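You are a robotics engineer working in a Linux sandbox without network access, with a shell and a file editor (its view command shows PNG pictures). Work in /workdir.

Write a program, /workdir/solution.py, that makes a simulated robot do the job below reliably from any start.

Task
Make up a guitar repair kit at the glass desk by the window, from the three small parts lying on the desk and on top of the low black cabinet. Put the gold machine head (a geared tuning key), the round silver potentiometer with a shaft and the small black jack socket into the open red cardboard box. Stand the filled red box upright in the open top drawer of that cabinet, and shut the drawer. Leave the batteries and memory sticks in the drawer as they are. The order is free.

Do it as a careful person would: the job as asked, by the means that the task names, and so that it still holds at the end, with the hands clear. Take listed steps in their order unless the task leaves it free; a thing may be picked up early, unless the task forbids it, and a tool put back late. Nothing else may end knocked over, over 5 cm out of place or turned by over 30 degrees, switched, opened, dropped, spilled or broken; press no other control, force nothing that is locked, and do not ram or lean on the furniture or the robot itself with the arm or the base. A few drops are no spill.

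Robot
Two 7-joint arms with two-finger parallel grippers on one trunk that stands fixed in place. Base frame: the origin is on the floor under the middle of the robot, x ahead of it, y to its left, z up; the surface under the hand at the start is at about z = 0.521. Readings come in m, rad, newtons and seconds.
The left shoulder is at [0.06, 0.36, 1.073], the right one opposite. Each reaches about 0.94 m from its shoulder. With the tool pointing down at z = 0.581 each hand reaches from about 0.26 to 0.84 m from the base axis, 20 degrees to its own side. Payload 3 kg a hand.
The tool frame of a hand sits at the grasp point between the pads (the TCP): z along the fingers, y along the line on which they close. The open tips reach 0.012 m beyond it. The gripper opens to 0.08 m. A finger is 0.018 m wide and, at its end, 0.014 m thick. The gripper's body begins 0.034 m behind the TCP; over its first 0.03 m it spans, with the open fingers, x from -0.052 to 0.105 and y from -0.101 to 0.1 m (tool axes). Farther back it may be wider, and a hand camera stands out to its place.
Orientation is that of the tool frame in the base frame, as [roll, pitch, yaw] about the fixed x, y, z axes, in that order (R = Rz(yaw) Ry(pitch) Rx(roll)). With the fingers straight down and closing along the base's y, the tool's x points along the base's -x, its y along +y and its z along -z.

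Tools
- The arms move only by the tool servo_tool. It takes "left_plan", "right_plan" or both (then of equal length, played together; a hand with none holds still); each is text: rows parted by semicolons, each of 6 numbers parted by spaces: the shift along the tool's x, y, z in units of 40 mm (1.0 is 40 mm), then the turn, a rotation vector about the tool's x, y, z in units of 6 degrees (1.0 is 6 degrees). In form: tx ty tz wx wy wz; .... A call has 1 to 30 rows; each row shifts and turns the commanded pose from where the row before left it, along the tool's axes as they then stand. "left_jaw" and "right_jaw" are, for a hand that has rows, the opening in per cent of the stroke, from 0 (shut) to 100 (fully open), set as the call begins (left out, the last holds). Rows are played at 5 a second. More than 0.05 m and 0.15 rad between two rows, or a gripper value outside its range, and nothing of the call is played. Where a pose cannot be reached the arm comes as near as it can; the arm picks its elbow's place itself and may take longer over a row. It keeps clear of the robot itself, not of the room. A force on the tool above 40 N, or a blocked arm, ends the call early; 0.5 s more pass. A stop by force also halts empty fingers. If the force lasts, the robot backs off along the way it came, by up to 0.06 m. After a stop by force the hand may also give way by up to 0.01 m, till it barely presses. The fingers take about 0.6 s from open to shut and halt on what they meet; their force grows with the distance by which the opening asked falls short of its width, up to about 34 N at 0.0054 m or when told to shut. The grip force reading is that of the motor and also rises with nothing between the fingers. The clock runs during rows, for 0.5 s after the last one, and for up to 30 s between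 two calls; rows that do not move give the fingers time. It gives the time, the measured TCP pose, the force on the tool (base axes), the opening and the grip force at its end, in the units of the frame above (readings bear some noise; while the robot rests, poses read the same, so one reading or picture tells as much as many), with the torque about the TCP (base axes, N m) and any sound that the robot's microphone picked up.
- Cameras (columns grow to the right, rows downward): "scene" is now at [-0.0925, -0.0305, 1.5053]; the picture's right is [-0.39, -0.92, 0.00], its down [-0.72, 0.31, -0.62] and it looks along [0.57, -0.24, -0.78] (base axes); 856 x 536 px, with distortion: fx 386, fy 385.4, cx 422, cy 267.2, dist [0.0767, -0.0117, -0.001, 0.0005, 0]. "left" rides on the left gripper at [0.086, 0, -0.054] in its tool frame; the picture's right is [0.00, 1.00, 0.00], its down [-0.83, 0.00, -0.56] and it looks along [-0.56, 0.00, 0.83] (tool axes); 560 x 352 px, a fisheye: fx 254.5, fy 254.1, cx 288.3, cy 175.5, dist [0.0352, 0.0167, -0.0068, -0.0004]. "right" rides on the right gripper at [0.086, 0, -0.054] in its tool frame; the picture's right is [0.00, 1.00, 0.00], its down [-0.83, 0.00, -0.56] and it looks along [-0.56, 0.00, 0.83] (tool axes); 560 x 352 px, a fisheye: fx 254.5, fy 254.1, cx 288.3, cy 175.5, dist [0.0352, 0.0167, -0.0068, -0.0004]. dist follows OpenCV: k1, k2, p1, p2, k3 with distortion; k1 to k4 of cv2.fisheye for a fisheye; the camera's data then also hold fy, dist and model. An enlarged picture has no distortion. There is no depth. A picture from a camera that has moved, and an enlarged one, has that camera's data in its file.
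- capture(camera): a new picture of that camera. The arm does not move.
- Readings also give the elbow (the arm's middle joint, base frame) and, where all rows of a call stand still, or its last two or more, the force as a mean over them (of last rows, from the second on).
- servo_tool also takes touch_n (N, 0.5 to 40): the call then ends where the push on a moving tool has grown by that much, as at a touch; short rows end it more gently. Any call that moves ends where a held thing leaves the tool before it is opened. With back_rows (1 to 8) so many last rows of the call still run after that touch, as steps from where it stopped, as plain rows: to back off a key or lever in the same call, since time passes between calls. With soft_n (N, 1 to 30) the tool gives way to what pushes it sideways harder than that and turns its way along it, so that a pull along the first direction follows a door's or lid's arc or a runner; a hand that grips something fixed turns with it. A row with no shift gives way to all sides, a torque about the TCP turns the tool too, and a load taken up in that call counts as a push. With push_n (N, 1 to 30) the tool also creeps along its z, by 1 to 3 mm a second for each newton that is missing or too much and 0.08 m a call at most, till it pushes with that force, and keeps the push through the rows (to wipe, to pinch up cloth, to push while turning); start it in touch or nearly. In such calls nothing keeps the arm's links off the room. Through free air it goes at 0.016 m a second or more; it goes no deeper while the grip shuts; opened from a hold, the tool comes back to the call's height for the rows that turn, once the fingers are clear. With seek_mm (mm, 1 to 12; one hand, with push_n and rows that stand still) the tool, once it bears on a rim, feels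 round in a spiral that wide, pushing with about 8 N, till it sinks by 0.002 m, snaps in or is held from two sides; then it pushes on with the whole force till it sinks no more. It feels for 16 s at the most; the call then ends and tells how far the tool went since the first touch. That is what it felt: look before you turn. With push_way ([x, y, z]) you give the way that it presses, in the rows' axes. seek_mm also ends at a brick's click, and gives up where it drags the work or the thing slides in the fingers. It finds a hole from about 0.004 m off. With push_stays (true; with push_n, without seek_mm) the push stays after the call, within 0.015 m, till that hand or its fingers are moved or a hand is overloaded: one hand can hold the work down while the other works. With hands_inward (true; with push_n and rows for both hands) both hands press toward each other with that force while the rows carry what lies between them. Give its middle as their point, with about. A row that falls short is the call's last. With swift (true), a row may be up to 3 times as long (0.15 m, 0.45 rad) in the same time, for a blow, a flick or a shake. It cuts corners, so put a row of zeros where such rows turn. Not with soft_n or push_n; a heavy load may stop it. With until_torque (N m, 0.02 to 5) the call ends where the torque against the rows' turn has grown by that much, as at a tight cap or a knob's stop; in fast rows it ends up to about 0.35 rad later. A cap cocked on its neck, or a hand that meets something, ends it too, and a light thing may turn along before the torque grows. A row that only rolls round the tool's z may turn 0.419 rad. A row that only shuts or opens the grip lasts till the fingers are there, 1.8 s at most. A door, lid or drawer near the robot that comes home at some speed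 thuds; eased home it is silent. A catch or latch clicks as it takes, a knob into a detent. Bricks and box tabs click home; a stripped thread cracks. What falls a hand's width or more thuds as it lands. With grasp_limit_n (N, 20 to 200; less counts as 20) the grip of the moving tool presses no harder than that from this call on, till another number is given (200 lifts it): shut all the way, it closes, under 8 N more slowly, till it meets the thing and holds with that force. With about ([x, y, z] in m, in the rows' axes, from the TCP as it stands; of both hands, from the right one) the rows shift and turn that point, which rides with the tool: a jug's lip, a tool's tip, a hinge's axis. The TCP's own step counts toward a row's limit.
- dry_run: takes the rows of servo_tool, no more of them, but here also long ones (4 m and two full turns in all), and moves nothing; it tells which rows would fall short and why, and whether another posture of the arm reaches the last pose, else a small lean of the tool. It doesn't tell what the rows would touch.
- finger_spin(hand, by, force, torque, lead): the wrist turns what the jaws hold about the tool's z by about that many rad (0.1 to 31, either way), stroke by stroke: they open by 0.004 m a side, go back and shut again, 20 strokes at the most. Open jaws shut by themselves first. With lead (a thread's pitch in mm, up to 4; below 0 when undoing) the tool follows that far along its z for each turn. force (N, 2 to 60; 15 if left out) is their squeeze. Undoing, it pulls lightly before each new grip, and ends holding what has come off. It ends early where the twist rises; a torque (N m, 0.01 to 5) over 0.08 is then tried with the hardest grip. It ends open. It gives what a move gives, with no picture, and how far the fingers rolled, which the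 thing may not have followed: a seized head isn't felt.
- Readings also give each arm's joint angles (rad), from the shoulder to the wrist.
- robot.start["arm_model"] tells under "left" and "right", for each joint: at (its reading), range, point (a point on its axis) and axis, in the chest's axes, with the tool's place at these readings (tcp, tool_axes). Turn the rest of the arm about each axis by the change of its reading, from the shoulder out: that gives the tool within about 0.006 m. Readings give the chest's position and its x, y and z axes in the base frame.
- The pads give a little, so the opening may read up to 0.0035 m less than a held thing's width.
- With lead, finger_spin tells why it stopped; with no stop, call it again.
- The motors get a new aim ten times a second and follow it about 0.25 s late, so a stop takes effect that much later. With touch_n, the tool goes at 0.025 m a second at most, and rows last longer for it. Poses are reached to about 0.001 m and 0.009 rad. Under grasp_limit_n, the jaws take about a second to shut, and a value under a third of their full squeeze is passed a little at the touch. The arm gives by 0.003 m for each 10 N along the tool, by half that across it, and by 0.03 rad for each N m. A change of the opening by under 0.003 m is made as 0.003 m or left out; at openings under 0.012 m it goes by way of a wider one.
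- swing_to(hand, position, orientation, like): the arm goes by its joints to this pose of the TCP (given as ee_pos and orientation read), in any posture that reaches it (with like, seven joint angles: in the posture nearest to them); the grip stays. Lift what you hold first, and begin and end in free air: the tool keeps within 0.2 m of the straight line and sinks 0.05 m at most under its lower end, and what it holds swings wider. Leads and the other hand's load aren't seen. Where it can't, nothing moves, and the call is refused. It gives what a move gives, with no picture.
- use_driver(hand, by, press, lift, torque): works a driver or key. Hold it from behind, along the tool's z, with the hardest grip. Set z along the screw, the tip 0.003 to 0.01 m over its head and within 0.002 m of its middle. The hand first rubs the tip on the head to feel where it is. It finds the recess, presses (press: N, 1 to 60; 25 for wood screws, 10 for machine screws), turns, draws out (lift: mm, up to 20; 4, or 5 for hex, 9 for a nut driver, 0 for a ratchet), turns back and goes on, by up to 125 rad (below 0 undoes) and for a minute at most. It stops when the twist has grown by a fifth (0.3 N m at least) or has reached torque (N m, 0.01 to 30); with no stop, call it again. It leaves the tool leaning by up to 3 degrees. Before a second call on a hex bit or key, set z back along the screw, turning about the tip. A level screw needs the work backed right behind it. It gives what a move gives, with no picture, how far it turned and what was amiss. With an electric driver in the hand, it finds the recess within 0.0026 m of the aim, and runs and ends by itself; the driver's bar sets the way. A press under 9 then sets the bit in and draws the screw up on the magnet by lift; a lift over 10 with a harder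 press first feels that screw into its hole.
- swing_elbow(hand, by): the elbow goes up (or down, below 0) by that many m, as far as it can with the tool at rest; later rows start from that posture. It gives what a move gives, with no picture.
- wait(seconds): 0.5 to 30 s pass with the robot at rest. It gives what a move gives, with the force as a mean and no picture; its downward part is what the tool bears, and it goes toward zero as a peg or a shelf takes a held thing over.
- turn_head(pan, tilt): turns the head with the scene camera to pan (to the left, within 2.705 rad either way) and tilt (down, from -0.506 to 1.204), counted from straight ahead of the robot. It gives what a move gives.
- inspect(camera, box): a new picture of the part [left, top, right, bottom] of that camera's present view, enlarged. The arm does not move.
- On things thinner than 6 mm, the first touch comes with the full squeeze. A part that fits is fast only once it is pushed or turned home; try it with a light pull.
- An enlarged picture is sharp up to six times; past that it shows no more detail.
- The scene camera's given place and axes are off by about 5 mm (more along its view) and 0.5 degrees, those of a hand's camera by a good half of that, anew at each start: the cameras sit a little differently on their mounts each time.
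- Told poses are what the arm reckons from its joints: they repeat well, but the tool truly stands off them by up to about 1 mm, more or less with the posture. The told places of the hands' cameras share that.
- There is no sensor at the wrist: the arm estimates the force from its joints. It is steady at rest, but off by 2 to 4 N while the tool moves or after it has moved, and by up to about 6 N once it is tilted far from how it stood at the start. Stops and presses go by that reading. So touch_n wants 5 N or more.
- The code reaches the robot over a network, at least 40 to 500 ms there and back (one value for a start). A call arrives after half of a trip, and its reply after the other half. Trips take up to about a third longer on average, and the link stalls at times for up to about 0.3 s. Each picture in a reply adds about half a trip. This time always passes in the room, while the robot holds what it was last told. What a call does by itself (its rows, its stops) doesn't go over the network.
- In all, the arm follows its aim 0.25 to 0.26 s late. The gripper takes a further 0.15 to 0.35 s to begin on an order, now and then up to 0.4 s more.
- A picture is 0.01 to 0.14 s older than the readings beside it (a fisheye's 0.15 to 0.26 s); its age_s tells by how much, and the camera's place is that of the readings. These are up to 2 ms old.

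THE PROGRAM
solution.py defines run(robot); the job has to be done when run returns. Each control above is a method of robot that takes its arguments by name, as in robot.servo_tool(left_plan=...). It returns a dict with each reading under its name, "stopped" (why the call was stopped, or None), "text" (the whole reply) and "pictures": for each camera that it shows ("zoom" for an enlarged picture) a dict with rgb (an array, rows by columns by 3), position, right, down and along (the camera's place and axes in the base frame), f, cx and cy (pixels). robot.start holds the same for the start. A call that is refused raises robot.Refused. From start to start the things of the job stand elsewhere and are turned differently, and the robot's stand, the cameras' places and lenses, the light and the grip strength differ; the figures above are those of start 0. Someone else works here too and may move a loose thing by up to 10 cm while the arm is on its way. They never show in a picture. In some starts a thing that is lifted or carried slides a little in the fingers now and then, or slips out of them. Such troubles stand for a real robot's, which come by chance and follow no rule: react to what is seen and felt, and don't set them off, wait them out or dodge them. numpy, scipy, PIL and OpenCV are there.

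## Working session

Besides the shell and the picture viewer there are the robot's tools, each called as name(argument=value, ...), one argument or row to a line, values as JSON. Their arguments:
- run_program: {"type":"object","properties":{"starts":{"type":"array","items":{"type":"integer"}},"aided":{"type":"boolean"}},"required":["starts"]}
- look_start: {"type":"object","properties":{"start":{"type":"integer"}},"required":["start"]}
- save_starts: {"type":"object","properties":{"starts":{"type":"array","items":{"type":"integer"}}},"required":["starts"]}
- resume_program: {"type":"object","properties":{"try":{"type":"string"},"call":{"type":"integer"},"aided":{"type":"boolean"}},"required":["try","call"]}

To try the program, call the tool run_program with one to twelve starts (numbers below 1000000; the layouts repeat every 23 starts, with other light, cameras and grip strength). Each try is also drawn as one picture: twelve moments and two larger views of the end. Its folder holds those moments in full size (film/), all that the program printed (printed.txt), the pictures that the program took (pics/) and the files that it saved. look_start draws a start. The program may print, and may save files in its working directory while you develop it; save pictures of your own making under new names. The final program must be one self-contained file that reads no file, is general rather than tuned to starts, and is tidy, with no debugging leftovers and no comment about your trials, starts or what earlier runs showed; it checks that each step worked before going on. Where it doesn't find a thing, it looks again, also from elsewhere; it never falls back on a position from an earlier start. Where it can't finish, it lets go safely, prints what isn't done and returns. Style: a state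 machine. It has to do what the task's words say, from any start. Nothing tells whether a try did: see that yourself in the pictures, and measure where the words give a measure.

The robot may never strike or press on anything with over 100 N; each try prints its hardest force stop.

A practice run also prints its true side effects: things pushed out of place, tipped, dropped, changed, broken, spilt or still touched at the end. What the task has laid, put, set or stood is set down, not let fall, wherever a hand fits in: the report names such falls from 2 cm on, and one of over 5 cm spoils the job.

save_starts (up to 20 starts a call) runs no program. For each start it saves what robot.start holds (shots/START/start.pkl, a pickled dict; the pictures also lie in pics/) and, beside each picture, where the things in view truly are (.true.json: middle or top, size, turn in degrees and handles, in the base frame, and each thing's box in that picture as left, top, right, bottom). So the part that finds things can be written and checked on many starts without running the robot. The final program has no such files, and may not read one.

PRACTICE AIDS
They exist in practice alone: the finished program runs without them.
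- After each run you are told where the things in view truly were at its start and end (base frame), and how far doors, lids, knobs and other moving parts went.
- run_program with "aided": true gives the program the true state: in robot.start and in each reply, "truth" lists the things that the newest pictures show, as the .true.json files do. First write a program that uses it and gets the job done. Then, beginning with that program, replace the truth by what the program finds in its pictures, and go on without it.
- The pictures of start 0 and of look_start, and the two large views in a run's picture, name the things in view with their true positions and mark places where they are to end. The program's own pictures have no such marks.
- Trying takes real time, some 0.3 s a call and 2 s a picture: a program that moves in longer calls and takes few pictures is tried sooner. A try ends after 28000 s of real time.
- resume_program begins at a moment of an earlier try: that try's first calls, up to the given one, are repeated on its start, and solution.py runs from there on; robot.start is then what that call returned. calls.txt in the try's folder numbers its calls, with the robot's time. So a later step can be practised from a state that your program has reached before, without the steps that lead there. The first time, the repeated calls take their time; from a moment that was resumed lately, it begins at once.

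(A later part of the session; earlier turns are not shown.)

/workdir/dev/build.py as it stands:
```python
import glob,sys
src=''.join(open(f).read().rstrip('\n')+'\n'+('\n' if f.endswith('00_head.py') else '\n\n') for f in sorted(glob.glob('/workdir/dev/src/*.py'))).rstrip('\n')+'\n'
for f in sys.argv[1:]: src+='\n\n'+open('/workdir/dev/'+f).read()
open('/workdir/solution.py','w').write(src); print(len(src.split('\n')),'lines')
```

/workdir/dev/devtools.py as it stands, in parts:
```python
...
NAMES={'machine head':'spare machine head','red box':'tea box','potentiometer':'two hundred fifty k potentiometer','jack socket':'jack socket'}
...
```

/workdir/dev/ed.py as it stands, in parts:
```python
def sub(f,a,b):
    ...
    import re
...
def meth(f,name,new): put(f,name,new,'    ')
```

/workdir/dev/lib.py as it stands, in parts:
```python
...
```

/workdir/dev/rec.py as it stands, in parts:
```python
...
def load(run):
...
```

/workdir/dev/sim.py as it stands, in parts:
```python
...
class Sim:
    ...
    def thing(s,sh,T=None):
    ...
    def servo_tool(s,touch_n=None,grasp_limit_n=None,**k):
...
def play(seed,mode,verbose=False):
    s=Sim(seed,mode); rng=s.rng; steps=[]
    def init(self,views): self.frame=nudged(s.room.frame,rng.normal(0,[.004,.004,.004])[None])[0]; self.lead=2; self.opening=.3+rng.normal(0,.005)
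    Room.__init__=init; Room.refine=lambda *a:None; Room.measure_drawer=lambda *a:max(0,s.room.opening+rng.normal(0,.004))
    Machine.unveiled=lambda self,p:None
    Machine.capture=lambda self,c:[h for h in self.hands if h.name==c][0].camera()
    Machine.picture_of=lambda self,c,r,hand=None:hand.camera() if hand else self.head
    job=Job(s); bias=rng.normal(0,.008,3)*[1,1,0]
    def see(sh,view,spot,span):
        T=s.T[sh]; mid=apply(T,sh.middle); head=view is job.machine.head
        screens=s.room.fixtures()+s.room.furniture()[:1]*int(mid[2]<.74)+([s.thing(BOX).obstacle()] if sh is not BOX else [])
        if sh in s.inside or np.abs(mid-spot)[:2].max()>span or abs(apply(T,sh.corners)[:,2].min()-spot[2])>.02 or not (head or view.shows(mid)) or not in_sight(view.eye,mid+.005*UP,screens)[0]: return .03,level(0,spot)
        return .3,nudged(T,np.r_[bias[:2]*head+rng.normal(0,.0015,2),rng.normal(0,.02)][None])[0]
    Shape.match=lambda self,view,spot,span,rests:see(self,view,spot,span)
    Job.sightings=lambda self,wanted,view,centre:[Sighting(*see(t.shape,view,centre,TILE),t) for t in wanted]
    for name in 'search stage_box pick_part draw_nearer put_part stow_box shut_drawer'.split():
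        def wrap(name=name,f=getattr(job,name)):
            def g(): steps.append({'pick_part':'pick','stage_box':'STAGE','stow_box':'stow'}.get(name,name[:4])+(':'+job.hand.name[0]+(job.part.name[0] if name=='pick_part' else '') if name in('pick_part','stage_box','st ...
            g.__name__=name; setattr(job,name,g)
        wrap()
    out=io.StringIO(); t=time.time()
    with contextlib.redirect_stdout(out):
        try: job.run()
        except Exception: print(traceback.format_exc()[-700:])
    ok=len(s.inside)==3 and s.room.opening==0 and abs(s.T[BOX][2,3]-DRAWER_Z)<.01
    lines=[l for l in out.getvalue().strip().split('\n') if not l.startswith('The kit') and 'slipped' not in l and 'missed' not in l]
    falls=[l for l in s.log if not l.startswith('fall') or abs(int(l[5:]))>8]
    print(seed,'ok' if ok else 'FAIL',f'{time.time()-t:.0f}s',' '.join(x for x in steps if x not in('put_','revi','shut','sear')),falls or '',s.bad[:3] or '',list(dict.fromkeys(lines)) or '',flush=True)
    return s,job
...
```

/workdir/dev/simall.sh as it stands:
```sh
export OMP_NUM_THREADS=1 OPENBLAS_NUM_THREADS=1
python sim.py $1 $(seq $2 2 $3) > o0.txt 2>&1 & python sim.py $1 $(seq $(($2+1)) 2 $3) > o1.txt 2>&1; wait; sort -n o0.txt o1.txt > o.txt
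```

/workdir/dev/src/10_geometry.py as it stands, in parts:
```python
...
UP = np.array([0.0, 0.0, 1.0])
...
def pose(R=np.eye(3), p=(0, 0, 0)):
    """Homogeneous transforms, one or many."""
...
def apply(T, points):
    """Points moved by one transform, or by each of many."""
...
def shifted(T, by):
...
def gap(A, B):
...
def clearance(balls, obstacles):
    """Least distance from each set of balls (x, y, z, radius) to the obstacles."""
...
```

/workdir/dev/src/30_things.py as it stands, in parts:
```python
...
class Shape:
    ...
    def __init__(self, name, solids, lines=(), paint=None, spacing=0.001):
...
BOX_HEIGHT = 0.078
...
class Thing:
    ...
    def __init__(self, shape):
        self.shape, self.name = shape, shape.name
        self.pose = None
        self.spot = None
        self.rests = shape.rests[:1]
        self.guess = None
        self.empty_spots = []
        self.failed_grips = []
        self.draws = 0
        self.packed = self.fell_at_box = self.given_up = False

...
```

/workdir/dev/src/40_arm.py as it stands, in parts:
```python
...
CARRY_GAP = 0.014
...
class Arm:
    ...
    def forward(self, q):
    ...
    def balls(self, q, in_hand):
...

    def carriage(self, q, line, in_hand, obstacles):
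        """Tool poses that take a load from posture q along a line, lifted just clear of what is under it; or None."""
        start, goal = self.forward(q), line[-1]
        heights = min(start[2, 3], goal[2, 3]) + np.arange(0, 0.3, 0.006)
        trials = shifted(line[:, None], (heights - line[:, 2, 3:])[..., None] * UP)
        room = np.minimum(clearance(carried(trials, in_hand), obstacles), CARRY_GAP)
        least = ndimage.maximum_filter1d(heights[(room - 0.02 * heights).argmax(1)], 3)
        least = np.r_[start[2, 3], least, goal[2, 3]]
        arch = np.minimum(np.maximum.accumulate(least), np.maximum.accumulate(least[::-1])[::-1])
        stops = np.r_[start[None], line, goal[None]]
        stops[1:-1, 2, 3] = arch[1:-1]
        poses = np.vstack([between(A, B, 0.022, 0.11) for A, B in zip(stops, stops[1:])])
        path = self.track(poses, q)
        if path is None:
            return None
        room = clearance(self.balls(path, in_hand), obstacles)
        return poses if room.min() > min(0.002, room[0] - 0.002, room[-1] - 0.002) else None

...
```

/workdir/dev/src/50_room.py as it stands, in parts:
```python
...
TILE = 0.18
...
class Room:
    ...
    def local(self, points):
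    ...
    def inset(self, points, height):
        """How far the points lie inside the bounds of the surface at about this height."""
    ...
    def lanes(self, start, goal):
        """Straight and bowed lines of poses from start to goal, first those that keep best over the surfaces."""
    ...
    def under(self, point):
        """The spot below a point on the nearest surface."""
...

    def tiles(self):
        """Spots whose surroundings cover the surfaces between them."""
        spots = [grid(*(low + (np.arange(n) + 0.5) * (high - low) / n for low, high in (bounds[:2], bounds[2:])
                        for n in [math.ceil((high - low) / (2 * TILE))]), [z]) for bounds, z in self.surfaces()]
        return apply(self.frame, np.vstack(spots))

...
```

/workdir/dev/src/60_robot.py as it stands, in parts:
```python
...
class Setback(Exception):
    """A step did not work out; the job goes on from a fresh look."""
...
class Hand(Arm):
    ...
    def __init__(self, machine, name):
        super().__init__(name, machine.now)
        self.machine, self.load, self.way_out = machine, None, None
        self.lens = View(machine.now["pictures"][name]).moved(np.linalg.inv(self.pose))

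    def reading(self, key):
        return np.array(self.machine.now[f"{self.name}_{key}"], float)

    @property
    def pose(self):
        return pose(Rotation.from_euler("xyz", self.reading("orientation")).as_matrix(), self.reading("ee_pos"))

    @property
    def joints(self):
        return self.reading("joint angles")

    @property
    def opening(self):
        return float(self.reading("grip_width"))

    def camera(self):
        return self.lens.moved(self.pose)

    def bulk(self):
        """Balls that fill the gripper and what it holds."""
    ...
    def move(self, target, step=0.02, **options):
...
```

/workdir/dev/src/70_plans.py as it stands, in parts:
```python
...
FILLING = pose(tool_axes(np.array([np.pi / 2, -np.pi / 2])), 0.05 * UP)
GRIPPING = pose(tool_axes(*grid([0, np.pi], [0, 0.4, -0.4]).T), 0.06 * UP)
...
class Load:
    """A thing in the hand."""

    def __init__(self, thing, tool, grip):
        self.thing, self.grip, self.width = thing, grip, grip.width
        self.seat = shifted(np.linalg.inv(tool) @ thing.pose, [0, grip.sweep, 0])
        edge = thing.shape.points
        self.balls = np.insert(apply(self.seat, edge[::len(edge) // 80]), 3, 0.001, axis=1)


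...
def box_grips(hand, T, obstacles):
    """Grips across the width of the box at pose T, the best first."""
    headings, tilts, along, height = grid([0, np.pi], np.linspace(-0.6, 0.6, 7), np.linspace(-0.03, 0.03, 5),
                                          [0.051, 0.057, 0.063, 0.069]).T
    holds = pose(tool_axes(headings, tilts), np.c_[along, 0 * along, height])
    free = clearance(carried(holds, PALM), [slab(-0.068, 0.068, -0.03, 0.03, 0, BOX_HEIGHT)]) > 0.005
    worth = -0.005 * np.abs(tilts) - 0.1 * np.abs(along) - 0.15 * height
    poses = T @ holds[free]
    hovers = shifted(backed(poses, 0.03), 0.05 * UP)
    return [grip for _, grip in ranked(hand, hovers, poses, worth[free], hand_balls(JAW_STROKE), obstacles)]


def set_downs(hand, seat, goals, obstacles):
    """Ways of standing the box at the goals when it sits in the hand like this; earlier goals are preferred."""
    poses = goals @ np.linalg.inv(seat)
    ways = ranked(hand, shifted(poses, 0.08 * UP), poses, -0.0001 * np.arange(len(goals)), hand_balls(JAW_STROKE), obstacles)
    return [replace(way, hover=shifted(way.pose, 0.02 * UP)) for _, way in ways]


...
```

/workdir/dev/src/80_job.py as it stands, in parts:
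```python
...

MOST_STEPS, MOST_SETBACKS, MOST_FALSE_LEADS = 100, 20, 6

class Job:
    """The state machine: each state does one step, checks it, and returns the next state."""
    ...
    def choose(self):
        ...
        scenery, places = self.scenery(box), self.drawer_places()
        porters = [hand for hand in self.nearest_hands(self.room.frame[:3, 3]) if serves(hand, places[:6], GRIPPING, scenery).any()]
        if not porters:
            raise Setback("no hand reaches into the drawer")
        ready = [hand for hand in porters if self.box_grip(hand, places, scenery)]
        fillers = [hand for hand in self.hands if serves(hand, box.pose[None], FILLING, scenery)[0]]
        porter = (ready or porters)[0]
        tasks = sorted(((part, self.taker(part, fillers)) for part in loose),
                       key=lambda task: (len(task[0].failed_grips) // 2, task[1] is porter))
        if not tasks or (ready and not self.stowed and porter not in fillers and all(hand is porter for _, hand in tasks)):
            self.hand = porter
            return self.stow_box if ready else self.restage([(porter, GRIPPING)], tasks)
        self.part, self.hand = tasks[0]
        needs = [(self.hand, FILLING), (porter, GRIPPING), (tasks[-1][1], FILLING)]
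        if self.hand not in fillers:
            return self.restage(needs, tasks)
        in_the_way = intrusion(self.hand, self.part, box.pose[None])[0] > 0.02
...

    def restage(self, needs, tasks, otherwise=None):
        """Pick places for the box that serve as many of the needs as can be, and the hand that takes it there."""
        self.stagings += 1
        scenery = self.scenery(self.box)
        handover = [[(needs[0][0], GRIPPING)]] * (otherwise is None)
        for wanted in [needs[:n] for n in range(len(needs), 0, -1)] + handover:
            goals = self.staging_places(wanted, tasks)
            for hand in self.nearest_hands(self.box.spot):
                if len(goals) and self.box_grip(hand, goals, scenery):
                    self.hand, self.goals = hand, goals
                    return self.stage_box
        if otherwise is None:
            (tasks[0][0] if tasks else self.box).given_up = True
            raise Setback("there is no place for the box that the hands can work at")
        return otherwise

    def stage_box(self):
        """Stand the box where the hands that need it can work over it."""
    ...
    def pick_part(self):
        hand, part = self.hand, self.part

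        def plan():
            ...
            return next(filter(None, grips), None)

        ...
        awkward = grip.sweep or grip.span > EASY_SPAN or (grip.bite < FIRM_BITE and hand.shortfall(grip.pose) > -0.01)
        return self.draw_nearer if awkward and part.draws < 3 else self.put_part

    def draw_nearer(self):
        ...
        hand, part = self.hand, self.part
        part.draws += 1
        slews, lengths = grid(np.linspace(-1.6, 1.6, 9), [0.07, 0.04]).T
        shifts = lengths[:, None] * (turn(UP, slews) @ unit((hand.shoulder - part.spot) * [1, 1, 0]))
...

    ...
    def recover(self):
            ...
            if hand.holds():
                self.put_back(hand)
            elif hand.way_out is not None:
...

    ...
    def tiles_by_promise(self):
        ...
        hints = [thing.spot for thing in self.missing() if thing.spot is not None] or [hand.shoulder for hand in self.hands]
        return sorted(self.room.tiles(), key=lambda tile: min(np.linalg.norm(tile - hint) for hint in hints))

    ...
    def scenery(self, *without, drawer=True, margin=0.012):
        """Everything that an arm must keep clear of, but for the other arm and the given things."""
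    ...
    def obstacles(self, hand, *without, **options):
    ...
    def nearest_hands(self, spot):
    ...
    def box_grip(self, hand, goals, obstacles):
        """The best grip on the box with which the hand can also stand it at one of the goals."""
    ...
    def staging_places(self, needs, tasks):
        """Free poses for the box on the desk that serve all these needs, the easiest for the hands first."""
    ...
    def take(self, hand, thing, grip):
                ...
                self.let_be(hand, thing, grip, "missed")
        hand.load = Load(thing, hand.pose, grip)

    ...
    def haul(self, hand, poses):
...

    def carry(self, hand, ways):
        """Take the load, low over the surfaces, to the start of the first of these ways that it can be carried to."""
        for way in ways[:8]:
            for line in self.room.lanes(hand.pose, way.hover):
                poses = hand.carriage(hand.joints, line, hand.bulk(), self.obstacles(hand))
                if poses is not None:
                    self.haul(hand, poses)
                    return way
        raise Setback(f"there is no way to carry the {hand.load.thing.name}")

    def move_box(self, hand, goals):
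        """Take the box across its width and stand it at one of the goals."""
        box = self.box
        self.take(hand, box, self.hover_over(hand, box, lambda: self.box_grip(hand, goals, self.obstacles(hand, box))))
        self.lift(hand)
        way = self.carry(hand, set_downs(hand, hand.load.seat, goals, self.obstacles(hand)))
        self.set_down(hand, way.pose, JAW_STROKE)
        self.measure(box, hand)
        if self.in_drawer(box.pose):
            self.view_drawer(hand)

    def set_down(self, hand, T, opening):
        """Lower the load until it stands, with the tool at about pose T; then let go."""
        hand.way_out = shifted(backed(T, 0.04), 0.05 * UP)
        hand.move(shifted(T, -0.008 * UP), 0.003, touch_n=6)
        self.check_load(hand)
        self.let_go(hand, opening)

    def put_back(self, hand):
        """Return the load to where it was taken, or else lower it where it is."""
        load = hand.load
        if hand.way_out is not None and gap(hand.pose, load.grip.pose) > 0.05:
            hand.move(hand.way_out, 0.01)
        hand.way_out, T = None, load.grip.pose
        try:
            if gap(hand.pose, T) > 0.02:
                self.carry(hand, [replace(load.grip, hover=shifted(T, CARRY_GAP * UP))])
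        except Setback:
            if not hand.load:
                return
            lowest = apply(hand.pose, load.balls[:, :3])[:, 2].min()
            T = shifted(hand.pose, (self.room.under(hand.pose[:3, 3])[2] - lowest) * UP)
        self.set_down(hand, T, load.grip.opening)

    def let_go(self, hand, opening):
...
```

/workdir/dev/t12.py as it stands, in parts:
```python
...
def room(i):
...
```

```bash
cd /workdir/dev; export OMP_NUM_THREADS=1 OPENBLAS_NUM_THREADS=1; cat > t29.py <<'E'
from sim import *
P=lambda *a:print(*a,file=sys.stderr)
orr=Job.restage; osp=Job.staging_places; n=[0]
def rs(self,needs,tasks,otherwise=None):
    n[0]+=1
    if n[0]>4: raise KeyboardInterrupt
    P('restage',[(h.name,'F' if a is FILLING else 'G') for h,a in needs],[(p.name,self.room.local(p.spot).round(2),h.name) for p,h in tasks],otherwise is None,'box',self.room.local(self.box.spot).round(3),[self.room.local(h.shoulder).round(2) for h in self.hands])
    return orr(self,needs,tasks,otherwise)
def sp(self,needs,tasks):
    g=osp(self,needs,tasks); P('  ',len(needs),len(g),[self.box_grip(h,g,self.scenery(self.box)) is not None for h in self.hands] if len(g) else ''); return g
Job.restage=rs; Job.staging_places=sp
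try:
    s,job=play(int(sys.argv[2]),int(sys.argv[1]))
    P({k.name:s.room.local(T[:3,3]).round(3) for k,T in s.T.items()},[job.room.local(h.shoulder).round(2) for h in job.hands])
except KeyboardInterrupt: pass
E
python t29.py 2 19 2>&1 | cut -c1-330; python t29.py 2 39 2>&1 | tail -1;  python t29.py 2 17 2>&1 | tail -6| cut -c1-330
```

```text
restage [('left', 'F'), ('right', 'G'), ('right', 'F')] [('jack socket', array([-0.06,  0.65,  0.75]), 'left'), ('potentiometer', array([0.01, 0.59, 0.75]), 'left'), ('machine head', array([0.03, 0.07, 0.69]), 'right')] True box [0.061 0.381 0.75 ] [array([-0.75,  0.6 ,  1.07]), array([-0.75, -0.12,  1.07])]
   3 0 
   2 6 [True, False]
restage [('right', 'F'), ('right', 'G'), ('left', 'F')] [('machine head', array([0.03, 0.07, 0.69]), 'right'), ('jack socket', array([-0.05,  0.58,  0.75]), 'left')] True box [-0.072  0.331  0.75 ] [array([-0.75,  0.6 ,  1.07]), array([-0.75, -0.12,  1.07])]
   3 0 
   2 0 
   1 0 
   1 6 [True, True]
restage [('right', 'F'), ('right', 'G'), ('left', 'F')] [('machine head', array([0.03, 0.07, 0.69]), 'right'), ('jack socket', array([-0.05,  0.58,  0.75]), 'left')] True box [-0.07   0.331  0.75 ] [array([-0.75,  0.6 ,  1.07]), array([-0.75, -0.12,  1.07])]
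   3 0 
   2 0 
   1 0 
   1 6 [True, True]
restage [('right', 'F'), ('right', 'G'), ('left', 'F')] [('machine head', array([0.03, 0.07, 0.69]), 'right'), ('jack socket', array([-0.05,  0.58,  0.75]), 'left')] True box [-0.069  0.33   0.75 ] [array([-0.75,  0.6 ,  1.07]), array([-0.75, -0.12,  1.07])]
   3 0 
   2 0 
   1 0 
   1 6 [True, True]
{'red box': array([0.15 , 0.003, 0.521]), 'jack socket': array([0.183, 0.578, 0.75 ]), 'potentiometer': array([0.13 , 0.001, 0.537]), 'machine head': array([0.183, 0.003, 0.535])} [array([-0.37,  0.65,  1.07]), array([-0.88,  0.14,  1.07])]
restage [('right', 'G')] [] True box [-0.032  0.121  0.521] [array([-0.6 ,  0.76,  1.07]), array([-0.6 ,  0.04,  1.07])]
   1 60 [False, False]
   1 60 [False, False]
17 FAIL 18s pick:lj pick:lj pick:lp pick:rm stow:r ['moved jack socket', 'slip red box', 'fall 206']  ['choose: there is no place for the box that the hands can work at', 'Not done: the box is not in the drawer; the drawer is not shut.']
{'red box': array([-0.033,  0.111,  0.521]), 'jack socket': array([-0.024,  0.101,  0.553]), 'potentiometer': array([-0.043,  0.125,  0.537]), 'machine head': array([-0.025,  0.109,  0.533])} [array([-0.6 ,  0.76,  1.07]), array([-0.6 ,  0.04,  1.07])]
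```

```bash
cd /workdir/dev; export OMP_NUM_THREADS=1 OPENBLAS_NUM_THREADS=1; python - <<'E'
from ed import *
sub('80_job.py',"key=lambda task: (len(task[0].failed_grips) // 2, task[1] is porter))","key=lambda task: (task[1] is porter and porter not in fillers, len(task[0].failed_grips) // 2, task[1] is porter))")
meth('80_job.py','restage','''
    def restage(self, needs, tasks, otherwise=None):
        """Pick places for the box that serve as many of the needs as can be, and the hand that takes it there."""
        self.stagings += 1
        scenery = self.scenery(self.box)
        handover = [[(needs[0][0], GRIPPING)]] * (otherwise is None)
        for wanted in ([needs[:n] for n in range(len(needs), 0, -1)] + handover) * (self.stagings <= MOST_STAGINGS):
            goals = self.staging_places(wanted, tasks)
            for hand in self.nearest_hands(self.box.spot):
                if len(goals) and self.box_grip(hand, goals, scenery):
                    self.hand, self.goals = hand, goals
                    return self.stage_box
        if otherwise is None:
            (tasks[0][0] if tasks else self.box).given_up = True
            raise Setback("there is no place for the box that the hands can work at")
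        return otherwise
''')
sub('80_job.py',"MOST_STEPS, MOST_SETBACKS, MOST_FALSE_LEADS = 100, 20, 6","MOST_STEPS, MOST_SETBACKS, MOST_STAGINGS, MOST_FALSE_LEADS = 100, 20, 8, 6")
sub('50_room.py','''    def tiles(self):
''','''    @property
    def tile(self):
        """Half the side of the square along the base's axes that covers a tile."""
        return TILE * np.abs(self.frame[:2, 0]).sum()

    def tiles(self):
''')
s=open('src/80_job.py').read().replace('TILE','self.room.tile'); open('src/80_job.py','w').write(s)
s=open('sim.py').read().replace('centre,TILE','centre,self.room.tile'); open('sim.py','w').write(s)
E
cat > t30.py <<'E'
from rec import *
for d in sorted(glob.glob('/workdir/runs/*/rec.pkl')):
    run=d.split('/')[-2]
    if run<sys.argv[1]: continue
    st,c=load(run); ref={}; out=[]
    for n,(name,kw,r) in enumerate(c,1):
        if not isinstance(r,dict) or 'left_ee_pos' not in r: continue
        for h in ('left','right'):
            T=pose(Rotation.from_euler('xyz',r[h+'_orientation']).as_matrix(),r[h+'_ee_pos']); w=r[h+'_grip_width']
            if kw.get(h+'_jaw')==0 and w>.002: ref[h]={}
            elif h+'_jaw' in kw or w<.002: ref.pop(h,None)
            if h in ref:
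                for t in r.get('truth') or []:
                    if t['name'] in NAMES and np.linalg.norm(t['centre']-T[:3,3])<.045 and (t['name']=='tea box')==(w>.05):
                        p=apply(np.linalg.inv(T),t['centre']); p0=ref[h].setdefault(t['name'],p)
                        if np.abs(p-p0).max()>.003: out.append((n,t['name'][:5],((p-p0)*1e3).round().astype(int).tolist(),t.get('tilt'))); ref[h][t['name']]=p
    print(run,out[:6])
E
python t30.py 009
```

```text
009_start0 []
009_start18 []
010_start1 [(35, 'tea b', [2, -1, 31], 0), (139, 'tea b', [0, 0, 3], 0)]
010_start16 []
010_start18 [(131, 'jack ', [-1, -9, 0], 0), (143, 'jack ', [0, -10, 0], 0), (166, 'jack ', [0, 13, 0], 0)]
010_start19 []
010_start2 [(104, 'spare', [1, 0, 4], 2), (144, 'tea b', [-1, 2, 3], 1)]
010_start3 []
010_start4 []
010_start5 []
010_start6 []
010_start7 [(202, 'spare', [7, 0, 9], 27), (207, 'spare', [2, 2, -3], 32), (224, 'tea b', [0, 1, 3], 0)]
010_start8 []
010_start9 []
011_start16 []
011_start18 []
011_start19 []
011_start20 [(150, 'tea b', [0, 1, 13], 0)]
011_start5 []
011_start7 [(51, 'tea b', [12, -1, 20], 0)]
```

```bash
cd /workdir/dev; cat > t31.py <<'E'
from rec import *
for a in sys.argv[1:]:
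    run,h,name,n0,n1=a.split(':'); st,c=load(run); print(a)
    for n in range(int(n0),int(n1)+1):
        r=c[n-1][2]
        if h+'_ee_pos' not in r: continue
        T=pose(Rotation.from_euler('xyz',r[h+'_orientation']).as_matrix(),r[h+'_ee_pos'])
        for t in r.get('truth') or []:
            if t['name'].startswith(name): print(n,c[n-1][0],T[:3,3].round(3),r[h+'_grip_width'],(apply(np.linalg.inv(T),t['centre'])*1e3).round(),t.get('tilt'),t['centre'])
E
python t31.py 011_start20:right:tea:149:154 011_start7:left:tea:49:54 011_start7:right:tea:49:54 010_start1:left:tea:34:38| cut -c1-130
```

```text
011_start20:right:tea:149:154
149 servo_tool [0.643 0.02  0.801] 0.0643 [ 3. -1. 12.] 0 [0.644, 0.017, 0.789]
150 servo_tool [0.643 0.021 0.815] 0.0597 [ 3.  0. 25.] 0 [0.643, 0.018, 0.79]
151 servo_tool [ 0.678 -0.294  0.819] 0.0597 [ 2. -1. 25.] 0 [0.677, -0.296, 0.794]
152 servo_tool [ 0.564 -0.436  0.591] 0.0597 [ 3. -0. 26.] 0 [0.561, -0.436, 0.565]
153 servo_tool [ 0.565 -0.436  0.586] 0.0597 [ 3. -0. 26.] 0 [0.562, -0.436, 0.56]
154 servo_tool [ 0.565 -0.436  0.586] 0.0797 [ 2. -0. 26.] 0 [0.563, -0.436, 0.56]
011_start7:left:tea:49:54
49 servo_tool [0.702 0.113 0.801] 0.0645 [ 5. -0. 12.] 0 [0.698, 0.117, 0.789]
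50 servo_tool [0.701 0.113 0.815] 0.0645 [ 5.  0. 12.] 0 [0.698, 0.117, 0.803]
51 servo_tool [ 0.694 -0.016  0.821] 0.0603 [17. -1. 32.] 0 [0.693, 0.001, 0.789]
52 servo_tool [ 0.694 -0.016  0.821] 0.0601 [17. -1. 32.] 0 [0.693, 0.001, 0.789]
53 servo_tool [ 0.694 -0.016  0.821] 0.0801 [18. -1. 32.] 0 [0.693, 0.002, 0.789]
54 servo_tool [ 0.695 -0.015  0.89 ] 0.0801 [ 18.  -2. 101.] 0 [0.693, 0.002, 0.789]
011_start7:right:tea:49:54
49 servo_tool [ 0.304 -0.651  1.103] 0.0801 [333. 797. 312.] 0 [0.698, 0.117, 0.789]
50 servo_tool [ 0.304 -0.651  1.103] 0.0801 [333. 797. 298.] 0 [0.698, 0.117, 0.803]
51 servo_tool [ 0.304 -0.651  1.103] 0.0801 [247. 719. 312.] 0 [0.693, 0.001, 0.789]
52 servo_tool [ 0.304 -0.651  1.103] 0.0801 [247. 719. 312.] 0 [0.693, 0.001, 0.789]
53 servo_tool [ 0.304 -0.651  1.103] 0.0801 [248. 719. 312.] 0 [0.693, 0.002, 0.789]
54 servo_tool [ 0.304 -0.651  1.103] 0.0801 [248. 719. 312.] 0 [0.693, 0.002, 0.789]
010_start1:left:tea:34:38
34 servo_tool [0.747 0.088 0.801] 0.0644 [ 2.  0. 12.] 0 [0.746, 0.09, 0.789]
35 servo_tool [0.748 0.088 0.832] 0.0596 [ 4. -0. 43.] 0 [0.745, 0.091, 0.789]
36 servo_tool [ 0.592 -0.018  0.832] 0.0593 [ 4. -0. 43.] 0 [0.591, -0.014, 0.789]
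37 servo_tool [ 0.592 -0.018  0.832] 0.0593 [ 4. -0. 43.] 0 [0.591, -0.014, 0.789]
38 servo_tool [ 0.592 -0.018  0.832] 0.08 [ 4. -0. 43.] 0 [0.591, -0.014, 0.789]
```

```bash
cd /workdir; cat > solution.py <<'E'
def run(robot):
    def go(plan,**k):
        r=robot.servo_tool(right_plan=plan,**k); return r
    def show(tag,r):
        t=[x for x in r.get('truth') or [] if x['name']=='tea box']
        print(tag,r['right_ee_pos'][2],r['right_grip_width'],r['right_grip_force'],t and t[0]['centre'][2],r['stopped'] and r['stopped'][:40],end=' | ')
    Z='0 0 0 0 0 0'
    for lim,dz in ((25,0),(25,0),(200,0),(25,4),(25,8),(25,12),(25,16),(200,16),(25,24)):
        go('0 0 %f 0 0 0'%(-dz/40))
        show('lim %d dz %d'%(lim,dz),go(Z,right_jaw=0,grasp_limit_n=lim))
        show('lift',go(';'.join(['0 0 -0.117 0 0 0']*3)))
        show('wiggle',go('0.5 0 0 0 0 0;0.5 0 0 0 0 0;-0.5 0 0 0 0 0;-0.5 0 0 0 0 0'))
        go(';'.join(['0 0 0.117 0 0 0']*3))
        go(Z,right_jaw=100); go('0 0 %f 0 0 0'%(dz/40)); print()
E
```

```text
(no output)
```

resume_program(
  try="011_start20",
  call=148,
  aided=true,
)

```text
start 20: the program ran to its end; ended at 408 s after 63 calls; force stops 0; side effects: shelf tea box3 broken; picture: runs/012_start20/film.png
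truly, at the start (base frame, m): spare machine head middle [0.88, -0.29, 0.708], turned -69.0 degrees; tea box middle [0.671, -0.15, 0.789], turned -7.0 degrees; two hundred fifty k potentiometer middle [0.775, 0.259, 0.765], turned 98.0 degrees; jack socket middle [0.738, 0.305, 0.758], turned -96.0 degrees; vcab top [0.629, -0.438, 0.521], turned -90.0 degrees; vase cabinet top drawer middle [0.57, -0.438, 0.563], slid to 0.3 (shut 0.0, open 0.328); desk lamp switch middle [0.921, -0.036, 0.791], turned to 7.0 degrees (shut -7.0, open 7.0)
truly, at the end (base frame, m): spare machine head middle [0.655, -0.002, 0.783], turned 19.0 degrees; tea box middle [0.644, 0.016, 0.789], turned -88.0 degrees; two hundred fifty k potentiometer middle [0.646, -0.008, 0.768], turned 13.0 degrees; jack socket middle [0.644, 0.029, 0.761], turned -87.0 degrees; vcab top [0.629, -0.438, 0.521], turned -90.0 degrees; vase cabinet top drawer middle [0.57, -0.438, 0.563], slid to 0.3 (shut 0.0, open 0.328); desk lamp switch middle [0.921, -0.036, 0.791], turned to 7.0 degrees (shut -7.0, open 7.0); desk lamp middle [0.963, -0.036, 0.933], turned 0.0 degrees; old mixes tape case middle [0.801, 0.034, 0.503], turned -87.0 degrees; rehearsal tape case middle [0.801, 0.034, 0.486], turned -90.0 degrees; egg shaker middle [0.787, -0.073, 0.488], turned -91.0 degrees; lessons tape case middle [0.801, 0.034, 0.469], turned -88.0 degrees; outer tower top drawer middle [0.887, -0.002, 0.522], slid to 0.0 (shut 0.0, open 0.296); tape dispenser middle [1.054, -0.128, 0.786], turned 10.0 degrees; computer mouse middle [0.355, 0.725, 0.675], turned 20.0 degrees
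truly, parts that move: vase cabinet top drawer slides from 0 (shut) to 328 (open) mm: 300 at the start, 300 to 300 on the way, 300 at the end; desk lamp switch turns from -7 (shut) to 7 (open) degrees: 7 at the start, 7 to 7 on the way, 7 at the end; outer tower top drawer slides from 0 (shut) to 296 (open) mm: 0 at the start, 0 to 0 on the way, 0 at the end; inner tower top drawer slides from 0 (shut) to 296 (open) mm: 0 at the start, 0 to 0 on the way, 0 at the end
lim 25 dz 0 0.8014 0.0643 24.9 0.789 None | lift 0.8152 0.0597 22.1 0.789 None | wiggle 0.8153 0.0597 22.9 0.789 None | 
lim 25 dz 0 0.8152 0.0595 25.7 0.789 None | lift 0.815 0.0595 25.3 0.789 None | wiggle 0.8149 0.0595 26.1 0.789 None | 
lim 200 dz 0 0.8158 0.0554 41.3 0.789 None | lift 0.8157 0.0554 41.0 0.789 None | wiggle 0.8161 0.0554 41.3 0.789 None | 
lim 25 dz 4 0.8053 0.0603 21.7 0.789 None | lift 0.8192 0.0602 25.4 0.803 None | wiggle 0.8191 0.0602 25.6 0.803 None | 
lim 25 dz 8 0.8087 0.0598 24.2 0.789 None | lift 0.8231 0.0598 23.7 0.803 None | wiggle 0.8229 0.0598 25.1 0.803 None | 
lim 25 dz 12 0.8136 0.0558 26.5 0.789 None | lift 0.8267 0.0557 25.5 0.802 None | wiggle 0.8269 0.0557 25.8 0.802 None | 
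lim 25 dz 16 0.8169 0.0557 25.8 0.789 None | lift 0.831 0.0557 25.7 0.803 None | wiggle 0.8306 0.0557 25.2 0.803 None | 
lim 200 dz 16 0.8176 0.0546 43.1 0.789 None | lift 0.8308 0.0546 42.8 0.802 None | wiggle 0.8302 0.0546 42.6 0.802 None | 
lim 25 dz 24 0.8252 0.055 26.3 0.789 None | lift 0.8391 0.055 25.5 0.803 None | wiggle 0.8389 0.055 25.8 0.803 None |
```

```bash
cd /workdir/runs/012_start20; ls; sed -n 147,172p calls.txt | cut -c1-220
```

```text
calls.txt
film
film.png
pics
printed.txt
solution.py
147 307.8 s wait
148 308.2 s capture
149 309.5 s servo_tool
150 311.5 s servo_tool
151 313.8 s servo_tool
152 315.5 s servo_tool
153 317.1 s servo_tool
154 319.0 s servo_tool
155 320.1 s servo_tool
156 321.2 s servo_tool
157 323.4 s servo_tool
158 324.8 s servo_tool
159 326.5 s servo_tool
160 328.0 s servo_tool
161 330.6 s servo_tool
162 331.7 s servo_tool
163 332.8 s servo_tool
164 335.4 s servo_tool
165 336.9 s servo_tool
166 338.6 s servo_tool
167 340.2 s servo_tool
168 342.3 s servo_tool
169 343.4 s servo_tool
170 344.7 s servo_tool
171 346.8 s servo_tool
172 348.4 s servo_tool
```

```bash
cd /workdir; cat > solution.py <<'E'
def run(robot):
    def go(tag,plan,**k):
        r=robot.servo_tool(right_plan=plan,**k)
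        t=[x for x in r.get('truth') or [] if x['name']=='tea box']
        print(tag,r['right_ee_pos'][2],r['right_grip_width'],r['right_grip_force'],r['right_contact_force'][2],t and t[0]['centre'][2],[l[:150] for l in r['text'].split('\n')[:2] if 'clock' not in l and 'pos' not in l])
    Z='0 0 0 0 0 0'
    for lim,dz in ((25,0),(25,0),(20,0)):
        go('shut',Z,right_jaw=0,grasp_limit_n=lim)
        go('still',Z)
        for i in range(3): go('lift','0 0 -0.117 0 0 0')
        go('open',Z,right_jaw=100)
        go('down',';'.join(['0 0 0.117 0 0 0']*3))
E
```

```text
(no output)
```

resume_program(
  try="011_start20",
  call=148,
  aided=true,
)

```text
start 20: the program ran to its end; ended at 337 s after 21 calls; force stops 0; side effects: none; picture: runs/013_start20/film.png
truly, at the start (base frame, m): spare machine head middle [0.88, -0.29, 0.708], turned -69.0 degrees; tea box middle [0.671, -0.15, 0.789], turned -7.0 degrees; two hundred fifty k potentiometer middle [0.775, 0.259, 0.765], turned 98.0 degrees; jack socket middle [0.738, 0.305, 0.758], turned -96.0 degrees; vcab top [0.629, -0.438, 0.521], turned -90.0 degrees; vase cabinet top drawer middle [0.57, -0.438, 0.563], slid to 0.3 (shut 0.0, open 0.328); desk lamp switch middle [0.921, -0.036, 0.791], turned to 7.0 degrees (shut -7.0, open 7.0)
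truly, at the end (base frame, m): spare machine head middle [0.651, 0.002, 0.787], turned 20.0 degrees; tea box middle [0.644, 0.016, 0.789], turned -89.0 degrees; vcab top [0.629, -0.438, 0.521], turned -90.0 degrees; vase cabinet top drawer middle [0.57, -0.438, 0.563], slid to 0.3 (shut 0.0, open 0.328); desk lamp middle [0.963, -0.036, 0.933], turned 0.0 degrees; old mixes tape case middle [0.801, 0.034, 0.503], turned -87.0 degrees; rehearsal tape case middle [0.801, 0.034, 0.486], turned -90.0 degrees; egg shaker middle [0.787, -0.073, 0.488], turned -91.0 degrees; lessons tape case middle [0.801, 0.034, 0.469], turned -88.0 degrees; outer tower top drawer middle [0.887, -0.002, 0.522], slid to 0.0 (shut 0.0, open 0.296); computer mouse middle [0.355, 0.725, 0.675], turned 20.0 degrees
truly, parts that move: vase cabinet top drawer slides from 0 (shut) to 328 (open) mm: 300 at the start, 300 to 300 on the way, 300 at the end; desk lamp switch turns from -7 (shut) to 7 (open) degrees: 7 at the start, 7 to 7 on the way, 7 at the end; outer tower top drawer slides from 0 (shut) to 296 (open) mm: 0 at the start, 0 to 0 on the way, 0 at the end
shut 0.8015 0.0643 25.1 0.5 0.789 []
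still 0.8015 0.0643 25.4 2.0 0.789 []
lift 0.8044 0.0643 25.8 -2.6 0.792 []
lift 0.8105 0.0643 25.1 -2.9 0.798 []
lift 0.8151 0.0643 25.0 -3.1 0.803 []
open 0.8152 0.08 0.1 -1.5 0.789 []
down 0.8014 0.08 0.0 -0.4 0.789 []
shut 0.8015 0.0643 24.6 0.2 0.789 []
still 0.8015 0.0643 24.8 -0.6 0.789 []
lift 0.8048 0.0643 24.6 -2.6 0.792 []
lift 0.8101 0.0643 24.2 -2.2 0.798 []
lift 0.8147 0.0643 23.9 -1.4 0.802 []
open 0.8153 0.08 0.1 0.8 0.789 []
down 0.8011 0.08 0.1 -0.5 0.789 []
shut 0.8013 0.0648 16.8 -0.1 0.789 []
still 0.8013 0.0646 16.6 -0.1 0.789 []
lift 0.8046 0.0646 16.3 -2.7 0.792 []
lift 0.8099 0.0646 16.1 -1.9 0.798 []
lift 0.8152 0.0646 16.8 -2.7 0.803 []
open 0.8152 0.0797 0.0 -0.7 0.789 []
down 0.8013 0.0797 0.0 1.1 0.789 []
```

```bash
cd /workdir; cat > solution.py <<'E'
def run(robot):
    def go(plan,**k):
        r=robot.servo_tool(right_plan=plan,**k)
        t=[x for x in r.get('truth') or [] if x['name']=='tea box']
        return '%.1f/%.1f/%.0f'%(r['right_ee_pos'][2]*1e3-750,r['right_grip_width']*1e3,t[0]['centre'][2]*1e3-789)
    Z='0 0 0 0 0 0'
    for dz in (-4,-2,0,0,1,2,2,3,4,6,8,10,12,14,18,22,26,0,0):
        go('0 0 %f 0 0 0'%(-dz/40))
        a=go(Z,right_jaw=0,grasp_limit_n=25)
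        b=go(';'.join(['0 0 -0.117 0 0 0']*3))
        c=go('0.5 0 0 0 0 0;-0.5 0 0 0 0 0')
        ok=int(c.split('/')[2])>10
        if ok: go(';'.join(['0 0 0.117 0 0 0']*3))
        go(Z,right_jaw=100); go('0 0 %f 0 0 0'%(dz/40+(0 if ok else .351))); print(dz,a,b,c)
E
```

```text
(no output)
```

resume_program(
  try="011_start20",
  call=148,
  aided=true,
)

```text
start 20: the program ran to its end; ended at 500 s after 130 calls; force stops 0; side effects: none; picture: runs/014_start20/film.png
truly, at the start (base frame, m): spare machine head middle [0.88, -0.29, 0.708], turned -69.0 degrees; tea box middle [0.671, -0.15, 0.789], turned -7.0 degrees; two hundred fifty k potentiometer middle [0.775, 0.259, 0.765], turned 98.0 degrees; jack socket middle [0.738, 0.305, 0.758], turned -96.0 degrees; vcab top [0.629, -0.438, 0.521], turned -90.0 degrees; vase cabinet top drawer middle [0.57, -0.438, 0.563], slid to 0.3 (shut 0.0, open 0.328); desk lamp switch middle [0.921, -0.036, 0.791], turned to 7.0 degrees (shut -7.0, open 7.0)
truly, at the end (base frame, m): spare machine head middle [0.652, 0.005, 0.787], turned 22.0 degrees; tea box middle [0.644, 0.018, 0.789], turned -88.0 degrees; vcab top [0.629, -0.438, 0.521], turned -90.0 degrees; vase cabinet top drawer middle [0.57, -0.438, 0.563], slid to 0.3 (shut 0.0, open 0.328); desk lamp middle [0.963, -0.036, 0.933], turned 0.0 degrees; old mixes tape case middle [0.801, 0.034, 0.503], turned -87.0 degrees; rehearsal tape case middle [0.801, 0.034, 0.486], turned -90.0 degrees; egg shaker middle [0.787, -0.073, 0.488], turned -91.0 degrees; lessons tape case middle [0.801, 0.034, 0.469], turned -88.0 degrees; outer tower top drawer middle [0.887, -0.002, 0.522], slid to 0.0 (shut 0.0, open 0.296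); computer mouse middle [0.355, 0.725, 0.675], turned 20.0 degrees
truly, parts that move: vase cabinet top drawer slides from 0 (shut) to 328 (open) mm: 300 at the start, 300 to 300 on the way, 300 at the end; desk lamp switch turns from -7 (shut) to 7 (open) degrees: 7 at the start, 7 to 7 on the way, 7 at the end; outer tower top drawer slides from 0 (shut) to 296 (open) mm: 0 at the start, 0 to 0 on the way, 0 at the end; desk lamp arm turns from -25 (shut) to 20 (open) degrees: -0 at the start, -0 to -0 on the way, -0 at the end
-4 47.2/64.3/0 60.6/64.3/14 60.5/64.3/13
-2 49.5/64.6/0 63.5/64.3/14 62.6/64.3/13
0 51.5/64.3/0 64.5/64.3/13 64.7/64.3/13
0 51.4/64.5/0 64.8/64.3/13 64.8/64.2/7
1 52.2/64.3/0 65.9/64.3/14 66.5/64.3/9
2 53.4/64.5/0 67.7/64.3/14 67.7/64.3/14
2 53.4/64.6/0 67.9/59.7/0 68.0/59.7/0
3 54.8/64.3/0 68.8/64.3/14 68.7/64.3/14
4 55.8/64.3/0 69.6/64.3/14 69.5/64.3/14
6 57.5/64.2/0 71.3/64.2/14 71.5/64.2/14
8 59.6/64.3/0 73.6/64.2/14 73.7/64.2/14
10 60.9/64.3/0 75.3/64.2/14 75.1/64.2/14
12 63.5/59.5/0 77.5/59.5/14 77.3/59.5/14
14 65.6/59.5/0 78.9/59.5/13 79.4/59.5/14
18 69.3/59.5/0 82.9/59.5/14 82.9/59.5/14
22 73.3/59.7/0 86.8/59.5/13 87.3/59.5/14
26 76.8/59.5/0 90.8/59.5/14 91.4/59.5/15
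0 50.8/64.6/0 65.4/64.5/14 65.3/64.5/14
0 51.8/64.5/0 65.2/64.3/13 65.6/64.3/14
```

```bash
cd /workdir/dev; export OMP_NUM_THREADS=1 OPENBLAS_NUM_THREADS=1; python - <<'E'
from ed import *
sub('40_arm.py','''    def carriage(self, q, line, in_hand, obstacles):
        """Tool poses that take a load from posture q along a line, lifted just clear of what is under it; or None."""
        start, goal = self.forward(q), line[-1]
        heights = min(start[2, 3], goal[2, 3]) + np.arange(0, 0.3, 0.006)
''','''    def carriage(self, q, line, in_hand, obstacles, high):
        """Tool poses that take a load from posture q along a line, or None.

        The load goes just clear of what is under it; with `high` it also keeps to the level of the higher end.
        """
        start, goal = self.forward(q), line[-1]
        heights = (max if high else min)(start[2, 3], goal[2, 3]) + np.arange(0, 0.3, 0.006)
''')
sub('40_arm.py',"obstacles), CARRY_GAP)","obstacles), CARRY_GAP - 0.002)")
sub('70_plans.py',"[0.051, 0.057, 0.063, 0.069]","[0.048, 0.054, 0.06, 0.066]")
sub('70_plans.py',"0, BOX_HEIGHT)]) > 0.005","0, BOX_HEIGHT)]) > 0.003")
sub('70_plans.py',"""    return [replace(way, hover=shifted(way.pose, 0.02 * UP)) for _, way in ways]
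""","""    return [replace(way, hover=shifted(way.pose, np.clip((hand.pose - way.pose)[2, 3], CARRY_GAP, 0.04) * UP)) for _, way in ways]
""")
meth('80_job.py','carry','''
    def carry(self, hand, ways):
        """Take the load to the start of the first of these ways that it can be carried to.

        The box narrows toward its rim, so the opening tells if it has slid; that is checked before it leaves its surface.
        """
        load = hand.load
        for way in ways[:8]:
            for line in self.room.lanes(hand.pose, way.hover):
                poses = hand.carriage(hand.joints, line, hand.bulk(), self.obstacles(hand), load.thing is self.box)
                if poses is None:
                    continue
                leaving = next((i for i, T in enumerate(poses) if self.landing(hand, T) is None), None)
                if load.thing is self.box and leaving is not None:
                    self.haul(hand, poses[:max(leaving, 1)])
                    if hand.opening < load.width - 0.0025 and load.thing.retakes < MOST_RETAKES:
                        load.thing.retakes += 1
                        raise Setback("the red box has slid in the fingers")
                self.haul(hand, poses[leaving if load.thing is self.box else 0:])
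                return way
        raise Setback(f"there is no way to carry the {load.thing.name}")

    def landing(self, hand, T):
        """The tool pose just below T at which the load stands freely on a surface, or None."""
        points = apply(T, hand.load.balls[:, :3])
        height = self.room.under(points.mean(0))[2]
        drop = points[:, 2].min() - height
        free = clearance(np.insert(points - (drop - 0.005) * UP, 3, 0, axis=1), self.scenery()) > 0
        return shifted(T, -drop * UP) if free and drop < 0.03 and self.room.inset(points, height).min() > 0.005 else None
''')
meth('80_job.py','put_back','''
    def put_back(self, hand):
        """Set the load down where it is if there is room, or else where it was taken."""
        grip = hand.load.grip
        if hand.way_out is not None and gap(hand.pose, grip.pose) > 0.05:
            hand.move(hand.way_out, 0.01)
        hand.way_out = None
        try:
            if self.landing(hand, hand.pose) is None and gap(hand.pose, grip.pose) > 0.03:
                self.carry(hand, [replace(grip, hover=shifted(grip.pose, CARRY_GAP * UP))])
        except Setback as trouble:
            print(f"put_back: {trouble}")
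        if hand.load:
            lowest = apply(hand.pose, hand.load.balls[:, :3])[:, 2].min()
            self.set_down(hand, shifted(hand.pose, (self.room.under(hand.pose[:3, 3])[2] - lowest) * UP), grip.opening)
''')
sub('80_job.py',"        part.draws += 1\n","        part.retakes += 1\n")
sub('80_job.py',"part.draws < 3","part.retakes < MOST_RETAKES")
sub('30_things.py',"self.draws = 0","self.retakes = 0")
sub('80_job.py',"MOST_STEPS, MOST_SETBACKS, MOST_STAGINGS, MOST_FALSE_LEADS = 100, 20, 8, 6","MOST_STEPS, MOST_SETBACKS, MOST_STAGINGS, MOST_FALSE_LEADS, MOST_RETAKES = 100, 20, 8, 6, 3")
sub('70_plans.py',"""        self.thing, self.grip, self.width = thing, grip, grip.width
""","""        self.thing, self.grip, self.width = thing, grip, width
""")
sub('70_plans.py',"def __init__(self, thing, tool, grip):","def __init__(self, thing, grip, tool, width):")
sub('80_job.py',"Load(thing, hand.pose, grip)","Load(thing, grip, hand.pose, hand.opening)")
E
grep -n "width" src/80_job.py src/60_robot.py
```

```text
src/80_job.py:446:        for opening, force in ((grip.width - 0.011, 25), (0, 25)) if thing is self.box else ((0, 200),):
src/80_job.py:450:            if hand.opening < 0.002 or abs(hand.opening - grip.width) > 0.006:
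src/80_job.py:507:                    if hand.opening < load.width - 0.0025 and load.thing.retakes < MOST_RETAKES:
src/80_job.py:523:        """Take the box across its width and stand it at one of the goals."""
src/60_robot.py:69:        return float(self.reading("grip_width"))
src/60_robot.py:79:        return self.load is not None and self.opening > max(0.002, self.load.width - 0.015)
```

```bash
cd /workdir/dev; export OMP_NUM_THREADS=1 OPENBLAS_NUM_THREADS=1; bash simall.sh 2 16 51; grep -c " ok " o.txt; grep "FAIL\|hit\|ram\|\['[a-z_]*:" o.txt | cut -c1-400; python build.py devtools.py
```

```text
32
16 FAIL 30s pick:lj pick:lp pick:lm stow:l ['slip machine head', 'fall 74'] ['floor'] ['The machine head was not found.', 'Not done: the machine head is not known to be in the box.']
17 FAIL 20s pick:lj pick:lj pick:lp pick:rm stow:r ['moved jack socket', 'slip red box', 'fall 243']  ['choose: there is no place for the box that the hands can work at', 'Not done: the box is not in the drawer; the drawer is not shut.']
28 FAIL 28s STAGE:r pick:lj pick:lp pick:rm pick:rm stow:r stow:r ['moved machine head', 'slip machine head', 'fall 96', 'moved red box'] ['floor'] ['The machine head was not found.', 'Not done: the machine head is not known to be in the box.']
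32 FAIL 25s pick:lj pick:lp pick:lp pick:rm pick:rm stow:r ['moved potentiometer', 'moved machine head', 'slip machine head', 'fall 96'] ['floor'] ['The machine head was not found.', 'Not done: the machine head is not known to be in the box.']
34 ok 21s STAGE:l pick:lj pick:lp pick:lp pick:rm pick:rm stow:r stow:r ['slip potentiometer', 'fall 20', 'moved machine head', 'moved red box'] ['hit23(servo -11 #97)'] 
37 ok 34s STAGE:r STAGE:r pick:lj pick:lp pick:lp pick:lp pick:rm draw pick:rm stow:r ['moved red box', 'moved red box', 'slip potentiometer', 'fall 98'] ['hit22(servo -10 #12)'] ['put_part: there is no way to carry the potentiometer']
49 ok 48s pick:lj pick:lp pick:lp pick:lp pick:lp pick:lp pick:rm stow:r ['moved potentiometer']  ['put_part: the left hand was held up with the potentiometer']
1736 lines
```

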